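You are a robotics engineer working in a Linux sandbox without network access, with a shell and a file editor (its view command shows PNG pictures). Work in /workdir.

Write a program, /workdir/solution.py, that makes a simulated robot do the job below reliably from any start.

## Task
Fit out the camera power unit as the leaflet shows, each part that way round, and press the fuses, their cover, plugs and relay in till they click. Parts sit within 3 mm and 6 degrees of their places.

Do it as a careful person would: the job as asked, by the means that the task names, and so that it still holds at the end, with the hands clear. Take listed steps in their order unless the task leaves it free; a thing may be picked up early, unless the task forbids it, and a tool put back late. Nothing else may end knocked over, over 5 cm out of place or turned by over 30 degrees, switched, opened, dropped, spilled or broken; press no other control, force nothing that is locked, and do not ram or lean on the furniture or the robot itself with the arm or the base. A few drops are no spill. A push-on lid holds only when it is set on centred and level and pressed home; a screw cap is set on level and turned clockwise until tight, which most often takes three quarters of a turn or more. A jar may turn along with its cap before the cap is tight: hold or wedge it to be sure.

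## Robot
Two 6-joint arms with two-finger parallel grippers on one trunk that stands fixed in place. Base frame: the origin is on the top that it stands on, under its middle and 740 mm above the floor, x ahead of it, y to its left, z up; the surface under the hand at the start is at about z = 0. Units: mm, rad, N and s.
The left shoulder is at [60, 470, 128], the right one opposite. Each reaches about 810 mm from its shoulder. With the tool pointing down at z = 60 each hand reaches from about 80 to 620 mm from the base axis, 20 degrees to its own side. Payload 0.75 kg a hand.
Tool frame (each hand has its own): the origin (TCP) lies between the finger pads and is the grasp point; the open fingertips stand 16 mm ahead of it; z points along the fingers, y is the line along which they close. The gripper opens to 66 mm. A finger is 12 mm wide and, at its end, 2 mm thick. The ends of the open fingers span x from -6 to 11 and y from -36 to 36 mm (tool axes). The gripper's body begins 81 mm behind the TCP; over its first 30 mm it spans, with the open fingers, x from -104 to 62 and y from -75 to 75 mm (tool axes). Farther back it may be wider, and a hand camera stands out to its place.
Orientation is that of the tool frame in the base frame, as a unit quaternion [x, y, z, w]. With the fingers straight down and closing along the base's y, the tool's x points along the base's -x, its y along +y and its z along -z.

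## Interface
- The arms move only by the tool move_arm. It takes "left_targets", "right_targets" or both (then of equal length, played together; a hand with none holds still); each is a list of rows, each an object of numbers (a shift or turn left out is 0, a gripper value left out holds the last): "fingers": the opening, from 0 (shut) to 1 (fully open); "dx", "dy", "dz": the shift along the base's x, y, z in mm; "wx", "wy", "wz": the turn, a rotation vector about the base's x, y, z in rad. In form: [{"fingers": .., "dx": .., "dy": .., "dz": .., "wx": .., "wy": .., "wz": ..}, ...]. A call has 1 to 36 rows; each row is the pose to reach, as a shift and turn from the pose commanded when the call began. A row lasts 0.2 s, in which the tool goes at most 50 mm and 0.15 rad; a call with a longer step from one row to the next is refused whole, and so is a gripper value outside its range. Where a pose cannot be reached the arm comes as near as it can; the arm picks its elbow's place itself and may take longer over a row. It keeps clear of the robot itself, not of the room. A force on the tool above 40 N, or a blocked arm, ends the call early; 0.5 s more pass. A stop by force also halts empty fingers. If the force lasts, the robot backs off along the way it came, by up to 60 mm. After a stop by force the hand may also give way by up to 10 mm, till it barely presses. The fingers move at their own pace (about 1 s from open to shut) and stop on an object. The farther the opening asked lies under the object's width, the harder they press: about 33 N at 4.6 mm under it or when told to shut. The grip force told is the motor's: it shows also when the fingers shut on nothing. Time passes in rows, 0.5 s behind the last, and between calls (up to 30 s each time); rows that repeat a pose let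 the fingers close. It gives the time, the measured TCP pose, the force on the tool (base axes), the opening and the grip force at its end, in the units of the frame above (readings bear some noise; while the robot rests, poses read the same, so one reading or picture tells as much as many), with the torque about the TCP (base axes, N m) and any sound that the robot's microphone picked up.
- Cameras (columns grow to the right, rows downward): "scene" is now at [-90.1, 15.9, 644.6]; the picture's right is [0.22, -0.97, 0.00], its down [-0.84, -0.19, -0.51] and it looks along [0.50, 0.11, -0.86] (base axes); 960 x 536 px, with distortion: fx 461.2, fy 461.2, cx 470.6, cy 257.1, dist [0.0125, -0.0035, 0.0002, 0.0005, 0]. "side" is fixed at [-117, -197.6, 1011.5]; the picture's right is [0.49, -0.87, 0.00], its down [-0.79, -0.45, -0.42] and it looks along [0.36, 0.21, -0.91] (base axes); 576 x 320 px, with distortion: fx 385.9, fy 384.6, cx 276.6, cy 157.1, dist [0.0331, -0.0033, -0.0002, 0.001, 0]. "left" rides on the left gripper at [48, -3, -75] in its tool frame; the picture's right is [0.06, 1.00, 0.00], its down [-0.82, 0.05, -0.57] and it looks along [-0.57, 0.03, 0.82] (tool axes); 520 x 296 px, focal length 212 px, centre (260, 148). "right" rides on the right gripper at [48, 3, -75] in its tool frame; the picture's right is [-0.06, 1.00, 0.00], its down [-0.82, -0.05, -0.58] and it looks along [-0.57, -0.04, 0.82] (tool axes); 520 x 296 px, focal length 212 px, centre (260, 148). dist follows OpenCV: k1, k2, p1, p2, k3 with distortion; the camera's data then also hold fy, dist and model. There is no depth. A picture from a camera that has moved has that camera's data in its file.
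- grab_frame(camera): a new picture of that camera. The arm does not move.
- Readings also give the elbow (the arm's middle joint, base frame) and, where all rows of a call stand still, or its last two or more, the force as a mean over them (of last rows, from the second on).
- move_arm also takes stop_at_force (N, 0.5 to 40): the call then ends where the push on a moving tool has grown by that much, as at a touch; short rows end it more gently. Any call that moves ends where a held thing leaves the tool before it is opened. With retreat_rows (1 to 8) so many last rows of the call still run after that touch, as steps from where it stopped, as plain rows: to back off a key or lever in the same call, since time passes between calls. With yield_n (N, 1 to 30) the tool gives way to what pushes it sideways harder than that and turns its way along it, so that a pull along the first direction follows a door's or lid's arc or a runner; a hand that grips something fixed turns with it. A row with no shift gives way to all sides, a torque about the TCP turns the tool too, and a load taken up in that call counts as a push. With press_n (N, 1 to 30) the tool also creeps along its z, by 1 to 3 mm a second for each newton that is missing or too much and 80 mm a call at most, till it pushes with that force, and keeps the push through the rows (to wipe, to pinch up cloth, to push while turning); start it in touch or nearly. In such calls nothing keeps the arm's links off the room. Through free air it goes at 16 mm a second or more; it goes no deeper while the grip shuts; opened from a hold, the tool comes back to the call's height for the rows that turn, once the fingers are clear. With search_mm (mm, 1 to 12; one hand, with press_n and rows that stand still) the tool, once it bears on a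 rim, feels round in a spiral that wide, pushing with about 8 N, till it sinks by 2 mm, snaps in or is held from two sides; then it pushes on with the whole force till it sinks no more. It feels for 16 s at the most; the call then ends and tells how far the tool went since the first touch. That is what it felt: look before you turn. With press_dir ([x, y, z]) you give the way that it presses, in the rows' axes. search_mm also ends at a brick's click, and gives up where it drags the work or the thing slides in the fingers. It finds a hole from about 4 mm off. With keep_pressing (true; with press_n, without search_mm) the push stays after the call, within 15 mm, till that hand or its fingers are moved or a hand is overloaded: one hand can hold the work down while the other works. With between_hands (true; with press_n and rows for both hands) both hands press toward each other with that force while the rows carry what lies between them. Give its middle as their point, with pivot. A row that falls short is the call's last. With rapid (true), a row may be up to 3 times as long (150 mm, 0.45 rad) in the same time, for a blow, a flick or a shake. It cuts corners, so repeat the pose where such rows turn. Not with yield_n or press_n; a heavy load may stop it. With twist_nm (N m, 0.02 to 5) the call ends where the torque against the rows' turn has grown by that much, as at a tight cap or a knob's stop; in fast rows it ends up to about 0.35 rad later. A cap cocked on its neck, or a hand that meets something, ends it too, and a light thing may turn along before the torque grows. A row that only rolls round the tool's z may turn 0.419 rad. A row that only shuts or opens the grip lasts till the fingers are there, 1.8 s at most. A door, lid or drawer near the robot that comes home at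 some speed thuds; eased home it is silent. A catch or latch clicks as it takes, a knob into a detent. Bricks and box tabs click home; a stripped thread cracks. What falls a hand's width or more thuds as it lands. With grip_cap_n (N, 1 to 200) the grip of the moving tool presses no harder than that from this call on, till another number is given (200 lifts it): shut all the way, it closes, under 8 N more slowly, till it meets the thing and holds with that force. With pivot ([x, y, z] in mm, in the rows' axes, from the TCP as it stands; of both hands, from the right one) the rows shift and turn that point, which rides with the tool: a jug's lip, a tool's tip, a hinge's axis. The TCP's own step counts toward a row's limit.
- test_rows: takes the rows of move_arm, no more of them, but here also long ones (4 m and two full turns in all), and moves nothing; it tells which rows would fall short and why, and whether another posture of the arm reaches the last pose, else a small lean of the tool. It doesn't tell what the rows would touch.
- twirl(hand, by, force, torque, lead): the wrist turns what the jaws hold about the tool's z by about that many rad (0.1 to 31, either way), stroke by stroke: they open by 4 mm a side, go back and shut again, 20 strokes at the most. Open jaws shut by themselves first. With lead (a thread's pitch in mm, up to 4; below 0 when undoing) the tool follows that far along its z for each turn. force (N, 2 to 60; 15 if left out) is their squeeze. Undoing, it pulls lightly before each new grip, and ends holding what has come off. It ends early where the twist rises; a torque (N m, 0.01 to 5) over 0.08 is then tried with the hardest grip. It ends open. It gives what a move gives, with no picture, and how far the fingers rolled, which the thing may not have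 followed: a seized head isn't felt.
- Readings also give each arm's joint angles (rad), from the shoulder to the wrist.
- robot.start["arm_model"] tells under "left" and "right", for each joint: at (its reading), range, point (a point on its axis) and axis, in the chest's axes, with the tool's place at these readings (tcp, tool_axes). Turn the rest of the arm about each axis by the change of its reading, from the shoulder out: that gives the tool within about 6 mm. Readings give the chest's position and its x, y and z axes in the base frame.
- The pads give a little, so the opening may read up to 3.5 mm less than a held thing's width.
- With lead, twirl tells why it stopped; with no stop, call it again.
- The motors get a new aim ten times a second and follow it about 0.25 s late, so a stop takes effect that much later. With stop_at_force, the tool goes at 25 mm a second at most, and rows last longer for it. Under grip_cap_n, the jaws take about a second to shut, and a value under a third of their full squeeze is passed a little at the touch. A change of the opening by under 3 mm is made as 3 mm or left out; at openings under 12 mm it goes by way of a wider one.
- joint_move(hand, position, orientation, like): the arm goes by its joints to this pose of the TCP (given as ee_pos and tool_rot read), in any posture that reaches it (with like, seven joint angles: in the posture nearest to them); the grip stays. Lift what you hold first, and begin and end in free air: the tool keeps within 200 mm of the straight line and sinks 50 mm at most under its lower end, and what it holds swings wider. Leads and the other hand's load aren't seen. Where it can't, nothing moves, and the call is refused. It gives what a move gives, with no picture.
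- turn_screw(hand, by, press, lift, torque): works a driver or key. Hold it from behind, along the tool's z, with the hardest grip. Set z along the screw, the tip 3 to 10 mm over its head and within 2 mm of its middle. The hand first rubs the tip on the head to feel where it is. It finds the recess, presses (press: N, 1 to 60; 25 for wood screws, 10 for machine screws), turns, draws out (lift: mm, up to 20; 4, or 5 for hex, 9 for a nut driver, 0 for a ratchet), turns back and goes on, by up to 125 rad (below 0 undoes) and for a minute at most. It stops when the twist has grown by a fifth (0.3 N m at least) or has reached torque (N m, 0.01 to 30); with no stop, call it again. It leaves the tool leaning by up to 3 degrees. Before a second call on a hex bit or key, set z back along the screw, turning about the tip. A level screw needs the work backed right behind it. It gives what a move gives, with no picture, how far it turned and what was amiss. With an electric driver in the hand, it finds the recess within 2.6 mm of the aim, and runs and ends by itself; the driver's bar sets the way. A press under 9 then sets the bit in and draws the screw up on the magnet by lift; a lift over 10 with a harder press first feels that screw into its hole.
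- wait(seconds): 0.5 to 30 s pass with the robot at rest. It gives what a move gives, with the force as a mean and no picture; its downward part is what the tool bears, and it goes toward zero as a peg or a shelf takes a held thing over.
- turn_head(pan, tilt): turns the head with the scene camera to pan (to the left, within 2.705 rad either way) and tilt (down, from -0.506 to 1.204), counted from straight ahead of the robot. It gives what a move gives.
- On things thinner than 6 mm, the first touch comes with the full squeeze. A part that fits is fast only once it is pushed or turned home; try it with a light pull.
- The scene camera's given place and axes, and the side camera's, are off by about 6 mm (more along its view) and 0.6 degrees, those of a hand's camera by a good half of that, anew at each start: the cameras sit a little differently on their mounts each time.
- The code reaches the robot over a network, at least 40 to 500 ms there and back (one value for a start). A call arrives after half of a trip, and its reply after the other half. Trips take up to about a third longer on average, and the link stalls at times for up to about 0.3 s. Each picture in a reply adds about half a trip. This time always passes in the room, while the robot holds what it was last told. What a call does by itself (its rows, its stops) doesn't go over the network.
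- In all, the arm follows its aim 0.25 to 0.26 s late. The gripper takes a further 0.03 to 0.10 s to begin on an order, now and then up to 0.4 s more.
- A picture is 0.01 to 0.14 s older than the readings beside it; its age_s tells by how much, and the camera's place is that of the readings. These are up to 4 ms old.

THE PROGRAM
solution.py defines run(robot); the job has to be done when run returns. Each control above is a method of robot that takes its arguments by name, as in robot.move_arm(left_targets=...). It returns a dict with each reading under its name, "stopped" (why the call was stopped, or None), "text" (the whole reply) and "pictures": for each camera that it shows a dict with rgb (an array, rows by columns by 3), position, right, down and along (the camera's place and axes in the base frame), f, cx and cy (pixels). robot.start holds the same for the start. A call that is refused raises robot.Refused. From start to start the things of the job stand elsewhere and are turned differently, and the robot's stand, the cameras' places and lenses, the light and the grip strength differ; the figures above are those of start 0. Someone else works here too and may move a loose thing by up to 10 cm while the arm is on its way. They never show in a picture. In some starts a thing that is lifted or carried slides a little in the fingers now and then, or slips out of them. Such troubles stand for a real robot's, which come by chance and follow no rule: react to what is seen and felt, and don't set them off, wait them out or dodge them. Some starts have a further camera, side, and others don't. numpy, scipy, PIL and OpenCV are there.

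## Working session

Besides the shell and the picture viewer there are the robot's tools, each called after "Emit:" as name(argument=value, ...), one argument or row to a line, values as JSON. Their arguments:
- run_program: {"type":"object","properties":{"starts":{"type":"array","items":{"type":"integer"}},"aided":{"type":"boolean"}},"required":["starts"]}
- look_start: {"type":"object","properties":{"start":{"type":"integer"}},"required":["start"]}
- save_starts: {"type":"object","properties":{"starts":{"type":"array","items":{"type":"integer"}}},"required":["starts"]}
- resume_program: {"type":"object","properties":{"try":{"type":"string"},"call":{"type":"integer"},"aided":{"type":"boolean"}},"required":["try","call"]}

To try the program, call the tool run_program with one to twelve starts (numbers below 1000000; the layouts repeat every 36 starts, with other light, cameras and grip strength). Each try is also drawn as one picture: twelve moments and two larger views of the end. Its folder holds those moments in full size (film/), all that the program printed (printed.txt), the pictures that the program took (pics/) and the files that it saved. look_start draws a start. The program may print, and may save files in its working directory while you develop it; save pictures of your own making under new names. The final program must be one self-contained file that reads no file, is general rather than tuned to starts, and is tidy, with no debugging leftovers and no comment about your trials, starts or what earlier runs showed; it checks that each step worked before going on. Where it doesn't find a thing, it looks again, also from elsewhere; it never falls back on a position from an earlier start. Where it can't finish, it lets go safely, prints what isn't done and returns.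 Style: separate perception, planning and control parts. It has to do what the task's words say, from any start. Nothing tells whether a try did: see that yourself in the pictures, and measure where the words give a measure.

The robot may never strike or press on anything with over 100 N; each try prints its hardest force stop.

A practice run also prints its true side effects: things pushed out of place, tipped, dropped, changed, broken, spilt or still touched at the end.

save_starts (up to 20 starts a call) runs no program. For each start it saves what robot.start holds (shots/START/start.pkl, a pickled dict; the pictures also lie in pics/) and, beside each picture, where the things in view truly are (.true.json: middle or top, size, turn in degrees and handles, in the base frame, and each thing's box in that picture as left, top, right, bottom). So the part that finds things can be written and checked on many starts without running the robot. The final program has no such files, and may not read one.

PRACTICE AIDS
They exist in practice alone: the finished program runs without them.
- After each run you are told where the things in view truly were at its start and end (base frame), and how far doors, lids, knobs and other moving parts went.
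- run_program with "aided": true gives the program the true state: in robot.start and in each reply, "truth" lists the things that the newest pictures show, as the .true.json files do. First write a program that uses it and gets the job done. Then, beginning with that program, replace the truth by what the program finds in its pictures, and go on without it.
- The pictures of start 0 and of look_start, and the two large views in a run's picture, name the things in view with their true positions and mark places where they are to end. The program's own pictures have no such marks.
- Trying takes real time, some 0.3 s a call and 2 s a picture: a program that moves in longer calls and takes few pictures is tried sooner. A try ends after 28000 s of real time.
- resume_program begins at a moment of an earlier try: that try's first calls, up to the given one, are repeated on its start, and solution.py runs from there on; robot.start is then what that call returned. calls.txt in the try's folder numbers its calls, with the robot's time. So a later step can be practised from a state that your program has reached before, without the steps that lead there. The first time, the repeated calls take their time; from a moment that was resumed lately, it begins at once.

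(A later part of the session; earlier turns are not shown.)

```bash
cd /workdir && cat src/30_shapes.py src/44_parts.py
```

```text
TABLE, WHITE, STEEL, BLACK = (185, 185, 185), (235, 235, 232), (190, 188, 178), (62, 62, 64)
GREEN, ORANGE, BLUE, RED = (70, 180, 85), (235, 120, 35), (50, 100, 205), (215, 45, 45)
WOOD, BOARD_GREEN, PAPER, GREY = (215, 160, 105), (45, 125, 65), (320, 316, 300), (135, 137, 140)
FUSE_COLOURS = {"purple": (140, 70, 195), "pink": (235, 120, 165), "orange": (235, 140, 50), "red": RED}
OPPONENT = np.array([[0.2, 0.2, 0.2], [0.7, -0.7, 0.0], [0.4, 0.4, -0.8]])


def corners_of(bounds):
    return bounds[np.indices((2, 2, 2)).reshape(3, -1).T, range(3)]


class Shape:
    """A thing as coloured boxes, with points spread along their edges; its upright faces are darker by `shade`."""

    def __init__(self, boxes, spacing=3.0, shade=0.58):
        self.shade = shade
        self.low, self.high, colours = (np.array(column, float) for column in zip(*boxes))
        self.colours = colours @ OPPONENT.T
        self.bounds = np.array([self.low.min(0), self.high.max(0)])
        self.centre, self.size = self.bounds.mean(0), self.bounds[1] - self.bounds[0]
        self.corners = corners_of(self.bounds)
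        points, tangents = [], []
        for low, high in zip(self.low, self.high):
            size = high - low
            for axis in np.flatnonzero(size > 0.8 * spacing):
                spare = min(1.0, size[axis] / 4)
                count = max(1, round((size[axis] - 2) / (spacing * (1 + size[axis] / 40))))
                length, (i, j) = (size[axis] - 2 * spare) / count, ((axis + 1) % 3, (axis + 2) % 3)
                for u in {high[i], low[i] if size[i] > 0.3 else high[i]}:
                    for v in {high[j], low[j] if size[j] > 0.3 else high[j]}:
                        line = np.empty((count, 3))
                        line[:, i], line[:, j], line[:, axis] = u, v, low[axis] + spare + (np.arange(count) + 0.5) * length
                        points.append(line)
                        tangents.append(np.tile(np.eye(3)[axis] * length / 2, (count, 1)))
        self.points, self.tangents = np.vstack(points), np.vstack(tangents)

    def cast(self, origin, rays):
        """For each ray: how far it gets, the box that it meets and the axis of that face."""
        slopes = (1 / np.where(abs(rays) < 1e-9, 1e-9, rays)).astype("f4").T[:, :, None]
        first = slopes * (self.low - origin).astype("f4").T[:, None]
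        second = slopes * (self.high - origin).astype("f4").T[:, None]
        entries = np.minimum(first, second)
        depth = entries.max(0)
        depth[(depth > np.maximum(first, second).min(0)) | (depth < 0)] = np.inf
        each, nearest = np.arange(len(rays)), depth.argmin(1)
        return depth[each, nearest], nearest, entries[:, each, nearest].argmax(0)

    def distances(self, points):
        beyond = np.maximum(self.low - points[:, None], points[:, None] - self.high)
        return (np.linalg.norm(np.maximum(beyond, 0), axis=2) + np.minimum(beyond.max(2), 0)).min(1)


def resting(shape, rotation):
    """The pose of a thing that rests on the table over the origin, turned like this."""
    pose = rotation @ shift(*-shape.centre)
    return shift(z=-apply(pose, shape.corners)[:, 2].min()) @ pose


def box(x, y, size_x, size_y, bottom, top, colour):
    return [((x - size_x / 2, y - size_y / 2, bottom), (x + size_x / 2, y + size_y / 2, top), colour)]


def pocket(x, y, size_x, size_y, wall, bottom, floor, top, colour):
    boxes = box(x, y, size_x, size_y, bottom, floor, np.multiply(colour, 0.85))
    for side in (-0.5, 0.5):
        boxes += box(x + side * (size_x + wall), y, wall, size_y + 2 * wall, bottom, top, colour)
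        boxes += box(x, y + side * (size_y + wall), size_x, wall, bottom, top, colour)
    return boxes


CHANNELS = (91.0, 57.0, 23.0, -11.0)


def chassis_shape():
    board = 10.5
    boxes = pocket(0, 0, 194, 244, 3, 0, 5.6, 18, (222, 220, 210)) + box(-41, 0, 97.6, 229.6, 9, board, BOARD_GREEN)
    boxes += pocket(56.1, 60, 52.7, 99.6, 4.1, 5, 6.3, 16, BLACK) + pocket(56.1, -60, 43.6, 97.4, 4.1, 5, 6.3, 16, BLACK)
    boxes += pocket(-30, -76, 28.7, 28.7, 3.5, board, 13.0, 22.4, BLACK)
    boxes += box(-28, 40, 3, 126, board, 22.6, BLACK) + box(-4, 40, 3, 126, board, 22.6, BLACK)
    boxes += box(-16, 40, 21, 124, board, 12.6, (35, 35, 35))
    ends = [103.0] + [y + side for y in CHANNELS for side in (3.1, -3.1)] + [-23.0]
    for left, right in zip(ends[::2], ends[1::2]):
        boxes += box(-16, (left + right) / 2, 21, left - right, board, 22.6, BLACK)
    for y, colour in zip(CHANNELS, FUSE_COLOURS.values()):
        boxes += box(-42, y, 12.9, 22.9, board, board + 0.1, colour)
        boxes += pocket(-66, y, 9.8, 15.1, 2.6, board, 12.6, 20.6, (95, 195, 105))
    return Shape(boxes, 3.6)


def stand_shape():
    boxes = box(0, 0, 110, 160, 0, 6, WOOD)
    return Shape(boxes + box(-32, 0, 28, 151, 6, 15, GREY) + box(32, 0, 18, 151, 6, 12.8, GREY))


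def fuse_shape(colour):
    boxes = box(0, 0, 5, 19, 6.5, 19, colour) + box(0, 0, 5.1, 3.4, 11.9, 17.5, np.add(colour, WHITE) / 2)
    for side in (-1, 1):
        boxes += box(0, 4.6 * side, 0.8, 5, 0, 6.5, STEEL) + box(0, 7.1 * side, 1.8, 2.3, 19, 19.1, STEEL)
    return Shape(boxes, 2.0)


def plug_shape():
    boxes = box(0, 0, 12, 15.5, 8.3, 22.2, GREEN) + box(0, 0, 9, 13.7, 0, 8.3, GREEN)
    for y in (-3.9, 3.9):
        boxes += box(0, y, 4.6, 5, 22.2, 22.3, (30, 30, 30))
        boxes += box(-4, y, 2.5, 4.6, 22.2, 23, ORANGE) + box(4, y, 2.5, 4.6, 22.2, 23, ORANGE)
    return Shape(boxes, 2.0)


def relay_shape():
    boxes = box(0, 0, 28, 28, 0, 36, BLUE) + box(0, 0, 28.1, 28.1, 12.3, 13.1, (15, 20, 40))
    return Shape(boxes + box(0, 0, 12.6, 12.6, 36, 36.1, WHITE), 2.5)


def supply_shape(fine):
    boxes = box(-7.3, 0, 84, 51.4, 0, 33.4, WHITE) + box(42, 0, 15, 51.4, 0, 15, WHITE) + box(42.5, 0, 12, 42, 15, 25.5, ORANGE)
    if not fine:
        return Shape(boxes + box(-7.3, 0, 75, 43, 33.4, 33.5, (175, 175, 172)), shade=0.35)
    for row, column in np.ndindex(8, 14):
        boxes += box(-43.3 + 5.32 * column + 2.7 * (row % 2), 19.9 - 5.68 * row, 3.1, 3.1, 33.4, 33.5, (50, 50, 50))
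    return Shape(boxes, shade=0.35)


def battery_shape():
    boxes = box(0, 0, 97, 43, 0, 52, BLACK) + box(0, -21.5, 80, 0.2, 10, 42, WHITE) + box(0, 0, 97.1, 43.1, 43.8, 44.6, (15, 15, 15))
    for y, colour in ((-12, RED), (12, BLUE)):
        boxes += box(39.5, y, 12.5, 14, 52, 52.2, colour)
    return Shape(boxes)


def cover_shape():
    return Shape(box(0, 0, 133, 34, 0, 28, (104, 122, 138)), shade=0.08)


def leaflet_shape():
    """The sheet with its title and its nine pictures; it stands upright here and faces -x."""
    boxes = box(30, 0, 60, 420, 0, 298, PAPER)
    for y, width, bottom, top, grey in ((45, 286, 276, 294, 150), (126, 77, 198, 238, 90), (-18, 87, 185, 223, 190),
                                        (-115, 85, 185, 227, 160), (128, 80, 110, 155, 190), (-5, 80, 110, 155, 190),
                                        (-138, 80, 110, 155, 190), (148, 95, 10, 73, 190), (-5, 100, 23, 80, 100),
                                        (-136, 82, 12, 81, 110)):
        boxes += box(0, y, 0.2, width, bottom, top, (grey, grey, grey))
    return Shape(boxes)


CHASSIS, STAND, LEAFLET = chassis_shape(), stand_shape(), leaflet_shape()
LEAFLET_LEAN = turn(1, 27 * DEG)


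@dataclass(eq=False)
class Kind:
    """A kind of part. It stands on z = 0 of its own frame, and the first box of its shape is what is gripped.

    Counted from its seat, it first meets the chassis at the height `rim`, sinks to `entry` with no push, and
    may be let go under `catch`. It is spotted by the colour of its marker box, and measured by its fine shape.
    """
    name: str
    shape: Shape
    ways_round: int
    grip_depth: float
    rim: float
    entry: float
    catch: float
    clicks: bool = True
    marker: int = 0
    fine: Shape = None

    def __post_init__(self):
        self.fine = self.fine or self.shape
        self.small, self.thin = self.shape.size.max() < 50, self.shape.size.min() < 8
        self.colour = np.linalg.solve(OPPONENT, self.shape.colours[self.marker])


@dataclass(eq=False)
class Thing:
    shape: Shape
    pose: np.ndarray = None
    doubt: float = 0.0

    @property
    def centre(self):
        return apply(self.pose, self.shape.centre)


@dataclass(eq=False)
class Part(Thing):
    kind: Kind = None
    seat: np.ndarray = None
    seated: bool = False
    clicked: bool = False
    done: bool = False
    tumbled: bool = False
    last_seen: np.ndarray = None
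    failed_picks: list = field(default_factory=list)


def parts_in_order():
    """The leaflet's steps: each part with its seat in the chassis."""
    def part(kind, x, y, z, degrees):
        return Part(kind.shape, kind=kind, seat=shift(x, y, z) @ turn(2, degrees * DEG))

    supply = Kind("supply", supply_shape(False), 1, 18.0, 10.0, 0.0, 3.5, False, 2, supply_shape(True))
    plug = Kind("plug", plug_shape(), 2, 10.5, 7.5, 3.0, 4.6)
    fuses = [Kind(f"{name} fuse", fuse_shape(colour), 2, 7.0, 10.0, 3.0, 5.5) for name, colour in FUSE_COLOURS.items()]
    return [part(supply, 56.1, 60, 6, 90),
            part(Kind("battery", battery_shape(), 1, 22.0, 10.0, 0.0, 3.5, False), 56.1, -60, 6, -90),
            *(part(fuse, -16, y, 12.6, 90) for fuse, y in zip(fuses, CHANNELS)),
            part(Kind("fuse cover", cover_shape(), 2, 14.0, 12.1, 3.0, 6.2), -16, 40, 10.5, 90),
            *(part(plug, -66, y, 12.6, 0) for y in CHANNELS),
            part(Kind("relay", relay_shape(), 4, 18.0, 9.4, 3.0, 5.2), -30, -76, 13.0, 0)]


def fixtures():
    """The robot's post and the feet of its arms."""
    post = Shape(box(0, 0, 94, 56, 0, 45, BLACK) + box(0, 0, 56, 94, 0, 45, BLACK) + box(0, 0, 78, 78, 0, 60, BLACK)
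                 + box(0, 0, 56, 56, 60, 110, BLACK) + box(-18, 0, 76, 44, 110, 200, BLACK) + box(-55, 0, 90, 44, 200, 340, BLACK))
    foot = Shape(box(0, 0, 205, 100, 0, 22, BLACK) + box(0, 0, 100, 205, 0, 22, BLACK) + box(0, 0, 160, 160, 0, 22, BLACK)
                 + box(-30, 0, 180, 110, 22, 85, BLACK))
    return [Thing(post, np.eye(4), 3.0), Thing(foot, shift(60, 470), 3.0), Thing(foot, shift(60, -470), 3.0)]


def resting_poses(kind, degrees, every_way):
    """Poses over the origin in which a part may rest, so many degrees apart: every way up, or in the likeliest way."""
    ends = [(end, 360 // kind.ways_round) for end in (np.eye(4), DOWN)]
    sides = [(turn(1, np.pi / 2) @ turn(2, way * np.pi / 2), 360) for way in range(4 // kind.ways_round)]
    ways = sides + ends if every_way else sides[:1] if kind.small else ends[:1]
    return [resting(kind.shape, turn(2, yaw * DEG) @ way) for way, span in ways for yaw in range(0, span, degrees)]


def lowest_point(shape, pose):
    return apply(pose, shape.corners)[:, 2].min()


def crossing(pictures, points):
    """Where the cameras' lines of sight to these points come closest to each other."""
    normal, wanted = np.eye(3) * 1e-3, np.mean(points, axis=0) * 1e-3
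    for picture, point in zip(pictures, points):
        ray = unit(point - picture.pose[:3, 3])
        normal, wanted = normal + np.eye(3) - np.outer(ray, ray), wanted + point - ray * (ray @ point)
    return np.linalg.solve(normal, wanted)


def likeness(picture, shape, pose):
    """How well the fine detail round a thing agrees with its drawing, from -1 to 1."""
    pixel, depth = picture.project(apply(pose, shape.centre))
    span = np.linalg.norm(shape.size) * picture.focal / max(depth, 50)
    zoom = min(2.0, 110 / span)
    view = picture.crop(pixel, int(0.6 * span * zoom) + 6, zoom)
    size = len(view.hidden)
    depth, drawing = view.render(shape, pose, np.indices((size, size))[::-1].reshape(2, -1).T)
    mask = (cv2.dilate(np.isfinite(depth).reshape(size, size).astype("u1"), np.ones((7, 7))) > 0)
    mask &= cv2.dilate(view.hidden.astype("u1"), np.ones((5, 5))) == 0
    drawing = cv2.GaussianBlur(drawing.reshape(size, size, 3).astype("f4"), (0, 0), 0.6 * max(1, zoom))
    seen, drawn = (np.tanh((image - cv2.GaussianBlur(image, (0, 0), 3.5))[mask] / 14).ravel() for image in (view.colours, drawing))
    return float(seen @ drawn / (np.linalg.norm(seen) * np.linalg.norm(drawn) + 1e-6))


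def recognise(pictures, part):
    """Finds a part near where it is thought to be, in pictures from several sides.

    Gives its likeness, its lead over the best pose that would be fitted another way round, and the fit.
    """
    kind, shape, every_way = part.kind, part.shape, part.tumbled or (part.kind.small and not part.kind.thin)
    place = shift(*part.centre[:2], max(0.0, lowest_point(shape, part.pose)))
    guesses = [place @ guess for guess in resting_poses(kind, 15 if kind.small else 8, every_way)]
    matches = list(zip(*(match_looks(picture, shape, guesses, 26 if part.tumbled else 16) for picture in pictures)))
    starts = []
    for match in sorted(matches, key=lambda match: -sum(score for score, _ in match)):
        centres = [apply(pose, shape.centre) for _, pose in match]
        pose = shift(*(crossing(pictures, centres) - centres[0])) @ match[0][1]
        if all(np.linalg.norm(step_between(other, pose)[3:]) > 0.5 for other in starts):
            starts.append(pose)
        if len(starts) == (8 if part.tumbled else 4):
            break

    prior = belief(5, [0.12, 0.12, 0.2] if kind.small or part.tumbled else [0.01, 0.01, 0.1])

    def judge(start):
        fit = fit_edges(pictures, shape, start, prior, (5, 4, 3, 2, 2) if kind.small else (10, 8, 6, 4, 3, 2, 2))
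        sunk = max(0.0, -3 - lowest_point(shape, fit.pose))
        return np.mean([likeness(picture, shape, fit.pose) for picture in pictures]) - 0.04 * sunk, fit

    def best():
        return max(options, key=lambda option: option[0])

    options, body = [judge(start) for start in starts], shift(*(shape.low[0] + shape.high[0]) / 2)
    for _ in range(0 if kind.small else 3):
        fit = best()[1]
        options += [judge(moved(fit.pose, sign * np.array(step))) for sign in (-1, 1)
                    for step in ((4, 0, 0, 0, 0, 0), (0, 4, 0, 0, 0, 0), (0, 0, 0, 0, 0, 0.2))]
        if np.linalg.norm(apply(best()[1].pose - fit.pose, shape.corners), axis=1).max() < 1.5:
            break
    pose = best()[1].pose
    options.append(judge(pose @ body @ turn(int(abs(pose[2, :3]).argmax()), np.pi) @ inverse(body)))
    score, fit = best()
    alike = [fit.pose @ turn(2, 2 * np.pi * way / kind.ways_round) for way in range(kind.ways_round)]
    rivals = [other for other, rival in options if min(np.linalg.norm(step_between(pose, rival.pose)[3:]) for pose in alike) > 0.5]
    return score, score - max(rivals, default=0.0), fit_edges(pictures, kind.fine, fit.pose, prior, (2, 2))


def fit_closely(picture, shape, pose, shifts, turns, axes=np.eye(3)):
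    """A fit of a part in front of other things, near a pose whose body is known to these deviations."""
    prior = held_at(belief(shifts, turns, axes), pose[:3, :3] @ (shape.low[0] + shape.high[0]) / 2)
    fit = fit_edges([picture], shape, pose, prior, (5, 4, 3, 2), edges_in_clutter)
    return fit_edges([picture], shape, fit.pose, prior, (2, 2), edges_as_seen, pose)


def evidence(picture, shape, pose):
    """How clearly the picture has the thing's edges at this pose, from -1 to 1."""
    each = edge_evidence(picture, shape, pose)
    return float(each.sum() / (len(each) + 5))


def clearness(picture, shape, pose):
    return evidence(picture, shape, pose) + likeness(picture, shape, pose)


def fit_rocked(picture, shape, seat, upright):
    """The pose of a fuse that stands loose in its slot: the upright one, unless a leaning one shows more clearly."""
    starts = [shift(z=4.6) @ seat @ turn(0, roll * DEG) @ turn(1, pitch * DEG)
              for roll in (-14, 0, 14) for pitch in ((-14, 0, 14) if roll else (-26, -14, 14, 26))]
    poses = [upright] + [fit_closely(picture, shape, start, [1, 1, 1], 0.06).pose for start in starts]
    return max(poses, key=lambda pose: clearness(picture, shape, pose) - 0.08 * (pose is not upright))


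def fit_held(picture, tool, shape, held, doubt, slides):
    """How clearly a held part shows, and where: it lies flat on the pads, and may have made any of these slides."""
    def attempt(slide, doubt, swing):
        start = shift(*slide) @ tool @ inverse(held)
        pose = fit_closely(picture, shape, start, [doubt, 0.4, doubt], [0.01, swing, 0.01], tool[:3, :3]).pose
        drift = np.linalg.norm(apply(pose, shape.centre) - apply(start, shape.centre))
        return evidence(picture, shape, pose) - 0.1 * max(0.0, drift - 1.5), pose

    still = attempt(np.zeros(3), doubt, 0.02)
    if still[0] >= 0.4:
        return still
    slid = max((attempt(slide, 1.0, 0.05) for slide in slides), key=lambda fit: fit[0])
    return slid if slid[0] > still[0] + 0.18 else still
```

```bash
cd /workdir && cat src/40_vision.py src/46_survey.py
```

```text
# ======================================================================================
# Perception
# ======================================================================================

class Picture:
    """A picture without distortion, as brightness and two colour differences that are zero on the table."""

    def __init__(self, colours, focal, centre, pose, hidden=None):
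        self.colours, self.focal, self.centre, self.pose = colours, focal, centre, pose
        self.hidden = np.zeros(colours.shape[:2], bool) if hidden is None else hidden

    @classmethod
    def develop(cls, shot):
        rgb, centre = np.asarray(shot["rgb"], "f4"), np.array([shot["cx"], shot["cy"]]) - 0.5
        if shot.get("dist") is not None:
            lens = np.array([[shot["f"], 0, centre[0]], [0, shot.get("fy", shot["f"]), centre[1]], [0, 0, 1]])
            pinhole = np.array([[shot["f"], 0, centre[0]], [0, shot["f"], centre[1]], [0, 0, 1]])
            rgb = cv2.undistort(rgb, lens, np.array(shot["dist"], float), None, pinhole)
        pixels = rgb[::3, ::3].reshape(-1, 3)
        grey = (pixels.min(1) > 0.72 * pixels.max(1)) & (pixels.min(1) > 90) & (pixels.max(1) < 252)
        if grey.sum() > 200:
            pixels = pixels[grey]
            pixels = pixels[pixels.sum(1) >= np.median(pixels.sum(1))]
            tint = np.median(pixels / pixels.mean(1, keepdims=True), axis=0)
            rgb = np.minimum(rgb / tint, 255 / tint.max())
        axes = Rotation.from_matrix(np.c_[shot["right"], shot["down"], shot["along"]]).as_matrix()
        return cls((rgb @ OPPONENT.T).astype("f4"), shot["f"], centre, make_pose(shot["position"], axes))

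    def project(self, points):
        """The pixels and depths of points."""
        local = (np.asarray(points, float) - self.pose[:3, 3]) @ self.pose[:3, :3]
        return local[..., :2] / np.maximum(local[..., 2:], 1) * self.focal + self.centre, local[..., 2]

    def rays(self, pixels):
        slopes = (np.asarray(pixels, float) - self.centre) / self.focal
        return slopes @ self.pose[:3, :2].T + self.pose[:3, 2]

    def point_at(self, pixels, height):
        """Where the rays of these pixels come down to a height."""
        rays = self.rays(pixels)
        return self.pose[:3, 3] + rays * (height - self.pose[2, 3]) / np.minimum(rays[..., 2:], -1e-3)

    def shows(self, points, margin=3):
        pixels, depth = self.project(points)
        limit = np.array(self.hidden.shape[::-1]) - 1
        inside = (depth > 20) & np.all((pixels >= margin) & (pixels <= limit - margin), axis=-1)
        pixels = np.clip(np.round(pixels), 0, limit).astype(int)
        return inside & ~self.hidden[pixels[..., 1], pixels[..., 0]]

    def sample(self, pixels, image=None):
        image = self.colours if image is None else image
        if not len(pixels):
            return np.zeros(pixels.shape[:-1] + image.shape[2:])
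        values = cv2.remap(image, pixels.reshape(len(pixels), -1, 2).astype("f4"), None, cv2.INTER_LINEAR,
                           borderMode=cv2.BORDER_REPLICATE)
        return values.reshape(pixels.shape[:-1] + image.shape[2:])

    def crop(self, pixel, half, zoom):
        """The square of 2 * half + 1 pixels round a pixel, after zooming; what is hidden looks like table."""
        offsets = np.arange(-half, half + 1) / zoom
        grid = pixel + np.stack(np.meshgrid(offsets, offsets), -1)
        source = cv2.GaussianBlur(self.colours, (0, 0), 0.45 / zoom) if zoom < 0.8 else self.colours
        colours = self.sample(grid, source)
        hidden = self.sample(grid, np.pad(self.hidden[1:-1, 1:-1], 1, constant_values=True).astype("f4")) > 0.5
        if not hidden.all():
            colours[hidden] = np.percentile(colours[~hidden, 0], 60), 0, 0
        return Picture(colours, self.focal * zoom, (self.centre - pixel) * zoom + half, self.pose, hidden)

    def mask_of(self, things, margin=3):
        """The pixels that the things fill; a thing of few boxes goes by each box, any other by its bounds."""
        mask = np.zeros(self.hidden.shape, "u1")
        for thing in things:
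            shape = thing.shape
            for bounds in np.stack([shape.low, shape.high], 1) if len(shape.low) < 7 else [shape.bounds]:
                pixels, depth = self.project(apply(thing.pose, corners_of(bounds)))
                if depth.min() > 5:
                    cv2.fillConvexPoly(mask, cv2.convexHull(np.round(pixels).astype("i4")), 1)
        return cv2.dilate(mask, np.ones((2 * margin + 1,) * 2)) > 0

    def without(self, things):
        """The same picture with these things hidden."""
        return Picture(self.colours, self.focal, self.centre, self.pose, self.hidden | self.mask_of(things))

    def render(self, shape, pose, pixels):
        """The depths and colours that a thing on the table would give these pixels."""
        depth, hit, face = shape.cast(apply(inverse(pose), self.pose[:3, 3]), self.rays(pixels) @ pose[:3, :3])
        colours = shape.colours[hit] * (1 - shape.shade * (1 - abs(pose[2, face])))[:, None]
        colours[np.isinf(depth)] = OPPONENT @ TABLE
        return depth, colours

    def slopes(self, pose, points, normals):
        """How far the points' pixels go along the normals, for each part of a step of the thing's pose."""
        pixels, depth = self.project(points)
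        sideways = np.c_[normals * self.focal, -np.sum(normals * (pixels - self.centre), 1)] / depth[:, None]
        sideways = sideways @ self.pose[:3, :3].T
        return np.c_[sideways, np.cross(points - pose[:3, 3], sideways)]


def match_looks(picture, shape, poses, reach, width=44):
    """Draws the thing at each pose and slides it by up to reach over the picture; gives (likeness, pose) for each."""
    pixel, depth = picture.project(np.mean([apply(pose, shape.centre) for pose in poses], axis=0))
    scale = picture.focal / max(depth, 50)
    zoom = min(2.0, width / (np.linalg.norm(shape.size) * scale))
    slide = int(reach * scale * zoom) + 2
    view = picture.crop(pixel, width + slide, zoom)
    found = []
    for pose in poses:
        corners = view.project(apply(pose, shape.corners))[0]
        low = np.clip(corners.min(0) - 3, slide, 2 * width + slide - 4).astype(int)
        high = np.clip(corners.max(0) + 5, low + 4, 2 * width + slide + 1).astype(int)
        grid = np.stack(np.meshgrid(np.arange(low[0], high[0]), np.arange(low[1], high[1])), -1)
        depth, colours = view.render(shape, pose, grid.reshape(-1, 2))
        drawing = cv2.GaussianBlur(colours.reshape(grid.shape[:2] + (3,)).astype("f4"), (0, 0), 0.6 * max(1, zoom))
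        outline = cv2.dilate(np.isfinite(depth).reshape(grid.shape[:2]).astype("f4"), np.ones((7, 7)))
        window = view.colours[low[1] - slide:high[1] + slide, low[0] - slide:high[0] + slide]
        scores = cv2.matchTemplate(window, drawing, cv2.TM_CCOEFF_NORMED, mask=outline)
        _, score, _, best = cv2.minMaxLoc(np.nan_to_num(scores, nan=-1, posinf=-1, neginf=-1))
        centre = apply(pose, shape.centre)
        pixel, depth = view.project(centre)
        ray = view.rays(pixel + best - slide)
        level = ray[2] < -0.35 * np.linalg.norm(ray)
        there = view.point_at(pixel + best - slide, centre[2]) if level else view.pose[:3, 3] + ray * depth
        found.append((score, shift(*(there - centre)) @ pose))
    return found


@dataclass
class Edges:
    """Points of a thing's edges in one picture, the way across each, and the change of colour that way."""
    points: np.ndarray
    normals: np.ndarray
    tangents: np.ndarray
    contrasts: np.ndarray

    def only(self, chosen):
        return Edges(self.points[chosen], self.normals[chosen], self.tangents[chosen], self.contrasts[chosen])


def visible_edges(picture, shape, pose):
    """The edge points that the picture can show, with their pixels and what the drawing has across each."""
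    points = apply(pose, shape.points)
    keep = np.flatnonzero(picture.shows(points))
    pixels, depth = picture.project(points[keep])
    tangents = picture.project(points[keep] + shape.tangents[keep] @ pose[:3, :3].T)[0] - pixels
    front = (picture.render(shape, pose, pixels)[0] > depth - 0.5) & (np.linalg.norm(tangents, axis=1) > 0.4)
    pixels, tangents = pixels[front], tangents[front]
    normals = unit(tangents[:, ::-1] * [1, -1])
    drawn = [picture.render(shape, pose, pixels + normals * gap) for gap in (-1.8, -0.25, 0.25, 1.8)]
    return Edges(shape.points[keep[front]], normals, tangents, drawn[2][1] - drawn[1][1]), pixels, *zip(*drawn)


def lone(colours):
    """Where the drawing has a clear edge with no other close beside it."""
    before, contrast, after = np.linalg.norm(np.diff(colours, axis=0), axis=2)
    return (contrast > 9) & (np.maximum(before, after) < 0.35 * contrast)


def drawn_edges(picture, shape, pose):
    """The edges with the contrasts that the thing has on the table."""
    edges, _, _, colours = visible_edges(picture, shape, pose)
    return edges.only(lone(colours))


def edges_in_clutter(picture, shape, pose):
    """The edges with the contrasts that the thing has against what the picture shows behind it."""
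    edges, pixels, depths, colours = visible_edges(picture, shape, pose)
    for depth, colour, gap in zip(depths, colours, (-3, -3, 3, 3)):
        colour[np.isinf(depth)] = picture.sample(pixels + edges.normals * gap)[np.isinf(depth)]
    edges.contrasts = colours[2] - colours[1]
    return edges.only(lone(colours))


def edges_as_seen(picture, shape, pose):
    """All edges, each with the contrast that the picture has there: glare and bare metal turn any other round."""
    edges, pixels, depths, colours = visible_edges(picture, shape, pose)
    for depth, colour in zip(depths, colours):
        colour[np.isinf(depth)] = 300, 0, 0
    edges.contrasts = picture.sample(pixels + 1.2 * edges.normals) - picture.sample(pixels - 1.2 * edges.normals)
    return edges.only(lone(colours))


def find_edges(picture, pixels, edges, reach):
    """Looks across each expected edge: where the picture's own edge is, and how strong."""
    offsets = np.arange(-reach - 1.5, reach + 1.51, 0.5)
    across = offsets[:, None, None] * edges.normals[:, None, None]
    along = np.linspace(-0.9, 0.9, 5)[:, None] * edges.tangents[:, None, None]
    profile = np.einsum("noac,nc->no", picture.sample(pixels[:, None, None] + across + along), unit(edges.contrasts)) / 5
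    rise = (profile[:, 4:] - profile[:, :-4] + profile[:, 3:-1] - profile[:, 1:-3]) / 3
    peaks = (rise[:, 1:-1] > rise[:, :-2]) & (rise[:, 1:-1] >= rise[:, 2:])
    enough = 0.5 * np.linalg.norm(edges.contrasts, axis=1, keepdims=True)
    scores = np.where(peaks, np.minimum(rise[:, 1:-1], enough) * np.exp(-1.4 * (offsets[3:-3] / reach) ** 2), -1)
    each, best = np.arange(len(pixels)), scores.argmax(1)
    before, peak, after = (rise[each, best + i] for i in range(3))
    offset = offsets[3:-3][best] + np.clip(0.25 * (before - after) / np.minimum(before - 2 * peak + after, -1e-6), -0.5, 0.5)
    return pixels + edges.normals * offset[:, None], np.where(scores.max(1) > 0, peak, 0)


@dataclass
class Fit:
    pose: np.ndarray
    information: np.ndarray = field(default_factory=lambda: np.zeros((6, 6)))
    share: float = 0.0
    count: int = 0


def fit_edges(pictures, shape, pose, prior, reaches=(4, 3, 2, 2), expect=drawn_edges, anchor=None):
    """Moves the thing till its edges lie on those of the pictures; share tells how many of them then do."""
    start, fit = pose if anchor is None else anchor, Fit(pose)
    for reach in reaches:
        seen = []
        for picture in pictures:
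            edges = expect(picture, shape, pose)
            if len(edges.points):
                seen.append((picture, edges, *find_edges(picture, picture.project(apply(pose, edges.points))[0], edges, reach)))
        if not seen:
            return Fit(pose)
        strength = np.concatenate([entry[3] for entry in seen])
        for _ in range(4):
            misses, slopes = [], []
            for picture, edges, pixels, _ in seen:
                points = apply(pose, edges.points)
                misses.append(np.sum((pixels - picture.project(points)[0]) * edges.normals, 1))
                slopes.append(picture.slopes(pose, points, edges.normals))
            misses, slopes = np.concatenate(misses), np.vstack(slopes)
            weights = 4 * strength ** 2 / (strength ** 2 + 36) / (1 + (misses / (0.35 * reach)) ** 2) ** 2
            information = slopes.T @ (slopes * weights[:, None])
            pose = moved(pose, np.linalg.solve(information + prior,
                                               slopes.T @ (weights * misses) - prior @ step_between(start, pose)))
        agree = (abs(misses) < 0.8) & (strength > 3)
        fit = Fit(pose, information, float(agree.mean()), int(agree.sum()))
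    return fit


def slide_edges(picture, shape, pose, reach, rolls=(0.0,)):
    """The pose after the slide and roll of the whole picture, by up to reach pixels, that suits the edges best."""
    edges = drawn_edges(picture, shape, pose)
    if len(edges.points) < 10:
        return pose
    pixels, depth = picture.project(apply(pose, edges.points))
    smooth, steps = cv2.GaussianBlur(picture.colours, (0, 0), 1.8), np.arange(-reach, reach + 1, 3.0)
    slides, enough = np.stack(np.meshgrid(steps, steps), -1).reshape(-1, 2), 0.3 * np.linalg.norm(edges.contrasts, axis=1) + 7
    options = []
    for roll in rolls:
        rolled = picture.centre + (pixels - picture.centre) @ turn(2, roll)[:2, :2].T
        ahead, behind = (picture.sample((rolled + gap * edges.normals)[:, None] + slides, smooth) for gap in (2, -2))
        scores = np.tanh(np.einsum("nsc,nc->ns", ahead - behind, unit(edges.contrasts)) / enough[:, None]).sum(0)
        options.append((scores.max(), roll, *slides[scores.argmax()]))
    _, roll, right, down = max(options)
    step = shift(*np.multiply((right, down), np.median(depth) / picture.focal)) @ turn(2, roll)
    return picture.pose @ step @ inverse(picture.pose) @ pose



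def edge_evidence(picture, shape, pose):
    """For each of the thing's edge points, how clearly the picture has an edge that runs that way there: -1 to 1."""
    edges = edges_as_seen(picture, shape, pose)
    along = unit(edges.tangents)[:, None]
    pixels = picture.project(apply(pose, edges.points))[0][:, None] + np.array([[-0.7], [0.0], [0.7]]) * edges.tangents[:, None]
    across, beside = (np.sum((picture.sample(pixels + 0.8 * way) - picture.sample(pixels - 0.8 * way)) ** 2, axis=2).mean(1)
                      for way in (edges.normals[:, None], along))
    return (across - beside) / (across + beside + 60)


CELL = 2.0
GROUND = np.stack(np.meshgrid(np.arange(-70, 760, CELL), np.arange(-640, 700, CELL), 3.0, indexing="ij"), -1)[:, :, 0]
INSIDE = (np.indices((5, 5, 5)).reshape(3, -1).T + 0.7) / 5.4


def blurred(image, millimetres):
    image = np.asarray(image, "f4")
    if millimetres < 16:
        return cv2.GaussianBlur(image, (0, 0), millimetres / CELL)
    small = cv2.resize(image, None, fx=0.25, fy=0.25, interpolation=cv2.INTER_AREA)
    return cv2.resize(cv2.GaussianBlur(small, (0, 0), millimetres / CELL / 4), image.shape[1::-1])


def grown(mask, millimetres):
    """A mask widened, or with a negative width narrowed."""
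    disc = cv2.getStructuringElement(cv2.MORPH_ELLIPSE, (2 * round(abs(millimetres) / CELL) + 1,) * 2)
    return (cv2.dilate if millimetres > 0 else cv2.erode)(mask.astype("u1"), disc) > 0


def patches(mask, least_area):
    """The connected pieces of a mask, the largest first."""
    _, labels, stats, _ = cv2.connectedComponentsWithStats(mask.astype("u1"))
    areas = stats[1:, cv2.CC_STAT_AREA] * CELL ** 2
    return [labels == label + 1 for label in np.argsort(-areas) if areas[label] >= least_area]


def hull(mask):
    return cv2.fillConvexPoly(np.zeros(mask.shape, "u1"), cv2.convexHull(cv2.findNonZero(mask.astype("u1"))), 1) > 0


def tones(colours):
    """Colours as the logarithm of brightness and two chromas that don't change with the light."""
    bright = np.maximum(colours[..., :1], 0) + 3
    return np.concatenate([np.log(bright), colours[..., 1:] / bright], -1)


class Overview:
    """A picture spread out over the table, each cell with its tone relative to the bare table round it."""

    def __init__(self, picture):
        self.picture, self.pixels = picture, picture.project(GROUND)[0]
        self.seen = picture.shows(GROUND, 10)
        tone = tones(blurred(picture.sample(self.pixels), 1.2))
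        smooth = blurred(tone, 2.0)
        near = self.seen & (abs(GROUND[..., 0] - 250) < 250) & (abs(GROUND[..., 1]) < 420)
        grey = near & (np.linalg.norm(smooth[..., 1:], axis=2) < 0.25)
        table = np.median(smooth[grey], axis=0) if grey.any() else np.zeros(3)
        grain = blurred(abs(tone[..., 0] - blurred(tone[..., 0], 4.0)), 3.0)
        even = self.seen & (grain < 0.012 + 2.5 * np.median(grain[grey if grey.any() else ...]))
        for step in range(6):
            self.bare = (even if step else even & near) & np.all(abs(smooth - table) < (0.25, 0.06, 0.06), axis=2)
            self.bare = grown(grown(self.bare, -4), 4)
            weight = self.bare[..., None]
            table = np.dstack([(blurred(smooth[..., i] * self.bare, width) + 1e-3 * np.broadcast_to(table, tone.shape)[..., i])
                               / (blurred(weight, width) + 1e-3) for i, width in enumerate((30, 120, 120))])
        self.tone = tone - table

    def covered(self, things, margin=3):
        """The cells that these things stand on or hide."""
        return self.picture.sample(self.pixels, self.picture.mask_of(things, margin).astype("f4")) > 0.5

    def filled(self, shape, pose):
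        """The share of a thing's place where something other than the bare table shows."""
        points = apply(pose, shape.low[0] + (shape.high[0] - shape.low[0]) * INSIDE)
        cells = (self.picture.point_at(self.picture.project(points)[0], GROUND[0, 0, 2]) - GROUND[0, 0])[:, 1::-1] / CELL
        return self.picture.sample(cells, (self.seen & ~self.bare).astype("f4")).mean()

    def coloured(self, colour, spread=0.22):
        """How much each cell has of a colour, about 1 at the most; a grey goes by darkness alone."""
        wanted = tones(OPPONENT @ colour)
        strength, chroma = np.linalg.norm(wanted[1:]), np.linalg.norm(self.tone[..., 1:], axis=2)
        dark = np.clip(-self.tone[..., 0] / 0.7, 0, 1) * self.seen
        if strength < 0.1:
            return dark ** 2 * (chroma < 0.12)
        off = np.arccos(np.clip(self.tone[..., 1:] @ wanted[1:] / (strength * chroma + 1e-6), -1, 1))
        amount = np.exp(-0.5 * (off / spread) ** 2) * np.minimum(chroma / strength, strength / (chroma + 1e-6)) * self.seen
        return amount if strength > 0.4 else amount * np.minimum(2 * dark, 1)

    def seeds(self, kind, allowed, count):
        """The places that stand out most by the colour of a kind of part, long stripes aside."""
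        size = kind.shape.high[kind.marker] - kind.shape.low[kind.marker]
        amount, length = blurred(self.coloured(kind.colour), 2.0), int((1.3 * size.max() + 25) / CELL)
        amount -= np.maximum(*(cv2.morphologyEx(amount, cv2.MORPH_OPEN, np.ones(line)) for line in ((1, length), (length, 1))))
        score = blurred(amount * allowed, np.median(size) / 3.5)
        cells = np.argwhere((score > 0.025) & (score >= cv2.dilate(score, np.ones((int(0.6 * size.max() / CELL) * 2 + 1,) * 2))))
        cells = sorted(map(tuple, cells), key=lambda cell: -score[cell])[:count]
        return [self.picture.point_at(self.pixels[cell], size.min() / 2 if kind.small else kind.shape.centre[2]) for cell in cells]


def colour_match(picture, kind, pose):
    """How well the colour of what lies at this pose suits the kind, from 0 to 1."""
    low, high = kind.shape.low[kind.marker], kind.shape.high[kind.marker]
    pixels = picture.project(apply(pose, low + (high - low) * INSIDE))[0]
    drawn = picture.render(kind.shape, pose, pixels)[1]
    wanted = tones(OPPONENT @ kind.colour)[1:]
    own = np.linalg.norm(tones(drawn)[:, 1:] - wanted, axis=1) < 0.15
    if not own.any():
        return 0.3
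    seen, strength = np.median(tones(picture.sample(pixels[own]))[:, 1:], axis=0), np.linalg.norm(wanted)
    along = seen @ unit(wanted)
    misses = (along - 0.7 * strength) / (0.25 * strength + 0.08), np.linalg.norm(seen - along * unit(wanted)) / (0.2 * along + 0.06)
    return float(np.exp(-0.5 * np.sum(np.square(misses))))


def spot_part(overview, kind, seed, anchor, every_way):
    """The score and pose of a part of this kind that has its anchor point about at the seed."""
    poses = [shift(*(seed - apply(pose, anchor))[:2]) @ pose for pose in resting_poses(kind, 20 if kind.small else 8, every_way)]
    for reach in (7,) if kind.small else (45, 15):
        matches = match_looks(overview.picture, kind.shape, poses, reach)
        score, pose = max(((score * overview.filled(kind.shape, pose) ** 0.5, pose) for score, pose in matches),
                          key=lambda match: match[0])
        poses = [moved(pose, [0, 0, 0, 0, 0, yaw * DEG]) for yaw in range(-9, 10, 3)]
    return score * colour_match(overview.picture, kind, pose) ** 0.4, pose


def spot_parts(overview, parts, allowed, fresh):
    """Where parts of one kind seem to be, as (score, pose); a large one that has tumbled is also sought among fresh cells."""
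    kind, tumbled = parts[0].kind, any(part.tumbled for part in parts)
    marker = (kind.shape.low[kind.marker] + kind.shape.high[kind.marker]) / 2
    seeds = [(seed, marker) for seed in overview.seeds(kind, allowed, 3 + len(parts))]
    if tumbled and not kind.small:
        pieces = patches(grown(grown(fresh & allowed & ~overview.bare, 8), -8), 700)[:4]
        seeds += [(overview.picture.point_at(overview.pixels[piece].mean(0), 20), kind.shape.centre) for piece in pieces]
    return [spot_part(overview, kind, seed, anchor, tumbled) for seed, anchor in seeds]


def find_parts(overview, parts, allowed, fresh, missed, least):
    """A pose for as many of the parts as show. The big ones go first, as they bear patches in the small ones' colours.

    A place where a closer look has missed a kind, given as (kind, point), counts for less.
    """
    found = {}
    for small in (False, True):
        options = []
        for kind in dict.fromkeys(part.kind for part in parts if part.kind.small == small):
            for score, pose in spot_parts(overview, [part for part in parts if part.kind is kind], allowed, fresh):
                thing = Thing(kind.shape, pose)
                score -= 0.25 * sum(other is kind and np.linalg.norm((thing.centre - point)[:2]) < 18 for other, point in missed)
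                options.append((score, kind, thing))
        for score, kind, thing in sorted(options, key=lambda option: -option[0]):
            part = next((part for part in parts if part.kind is kind and part not in found), None)
            apart = [other.shape.distances(apply(inverse(other.pose), [thing.centre]))[0] > 4 for other in found.values()]
            if part is not None and score > least and all(apart):
                found[part] = thing
                thing.score = score  #dev
        allowed = allowed & ~overview.covered(found.values(), 2)
    trace("  spotted", *["%s %d (%d %d)" % (p.kind.name[:4], 100 * t.score, *t.centre[:2]) for p, t in found.items()])  #dev
    return {part: thing.pose for part, thing in found.items()}


LEVEL = belief([8, 8, 0.05], [1e-4, 1e-4, 0.1])


def find_flat(picture, shape, places, degrees, reach):
    """The pose of a thing that stands level near one of the places, or None."""
    options = [option for place in places for option in
               match_looks(picture, shape, [shift(*place[:2]) @ turn(2, yaw * DEG) for yaw in degrees], reach)]
    score, pose = max(options, key=lambda option: option[0], default=(0.0, None))
    return fit_edges([picture], shape, pose, LEVEL, (5, 4, 3, 2, 2)).pose if score > 0.45 else None


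def find_chassis(overview):
    boards = patches(grown(overview.coloured(BOARD_GREEN, 0.3) > 0.3, 4), 6000)
    return find_flat(overview.picture, CHASSIS, [GROUND[board].mean(0) for board in boards[:2]], range(0, 360, 6), 75)


def camera_step(picture, seen, true):
    """How far a fixed camera is off its given place, from a picture that shows the chassis at `seen`."""
    prior = held_at(belief(6, 0.008), picture.pose[:3, 3] - true[:3, 3])
    return true @ inverse(fit_edges([picture], CHASSIS, seen, prior, (3, 2, 2, 2), anchor=true).pose)


def find_boards(overview):
    """The fuse stand, if it is in sight, and the other wooden boards with what they carry."""
    wood = grown(grown(overview.coloured(WOOD, 0.16) > 0.5, -2), 2) & (GROUND[..., 0] < 520) & (GROUND[..., 1] < 400)
    boards = [hull(grown(grown(board, -10), 10)) for board in patches(grown(grown(wood, 16), -16), 6000)]
    stand = find_flat(overview.picture, STAND, [GROUND[board].mean(0) for board in boards], range(-12, 13, 4), 25)
    things = [] if stand is None else [Thing(STAND, stand, 2.0)]
    for board in boards:
        middle, size, degrees = cv2.minAreaRect(overview.picture.point_at(overview.pixels[board], 8.0)[:, :2].astype("f4"))
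        if stand is None or np.linalg.norm(middle - stand[:2, 3]) > 70:
            shape = Shape(box(0, 0, *size, 0, 8, WOOD) + box(0, 0, size[0] - 22, size[1] - 22, 8, 32, WOOD))
            things.append(Thing(shape, shift(*middle) @ turn(2, degrees * DEG), 2.0))
    return things


def find_leaflet(picture):
    pose = shift(520, 130)
    for reach, width, span in ((220, 70, 0), (30, 130, 9), (10, 200, 3)):
        poses = [pose @ turn(2, yaw * DEG) @ LEAFLET_LEAN for yaw in np.unique(np.linspace(-span, span, 7))]
        score, leaning = max(match_looks(picture, LEAFLET, poses, reach, width), key=lambda match: match[0])
        pose = leaning @ inverse(LEAFLET_LEAN)
    return [Thing(LEAFLET, leaning, 6.0)] if score > 0.4 else []


def find_wall(overview):
    """The wall on the left, where the grey top ends in a warm colour."""
    rows = abs(GROUND[:, 0, 0] - 400) < 200
    warm = (np.median(overview.tone[rows, :, 2], axis=0) > 0.08) & (GROUND[0, :, 1] > 480)
    return [Thing(Shape(box(300, 50, 1500, 100, 0, 900, WOOD)), shift(0, GROUND[0, warm.argmax(), 1]), 8.0)] if warm.any() else []


def find_clutter(overview, known):
    """All else on the table, in strips: what reaches to the far rim stands tall and leans away, the rest lies low."""
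    other = grown(grown(overview.seen & ~overview.bare & ~overview.covered(known, 5), -7), 7)
    vivid = overview.seen & (np.linalg.norm(overview.tone[..., 1:], axis=2) > 0.35) & ~overview.covered(known, 5) & ~grown(other, 6)
    things = [Thing(Shape(box(*GROUND[patch].mean(0)[:2], 22, 22, 0, 10, BLACK)), np.eye(4), 2.0) for patch in patches(vivid, 80)]
    for patch in patches(grown(grown(other, 14), -14), 900):
        boxes, tall = [], patch[-5].any()
        for column in range(0, patch.shape[1], 10):
            near, far = (pick(GROUND[patch[:, column:column + 10].any(1), 0, 0], default=None) for pick in (min, max))
            if near is not None:
                y = GROUND[0, column, 1] + 4.5 * CELL
                boxes += box((near + far) / 2, y, far - near + CELL, 10 * CELL, 0, 90 if tall else 55, BLACK)
                boxes += box(near + 120, y, 120, 10 * CELL, 90, 270, BLACK) * bool(tall)
        things.append(Thing(Shape(boxes, 50), np.eye(4), 4.0))
    return things
```

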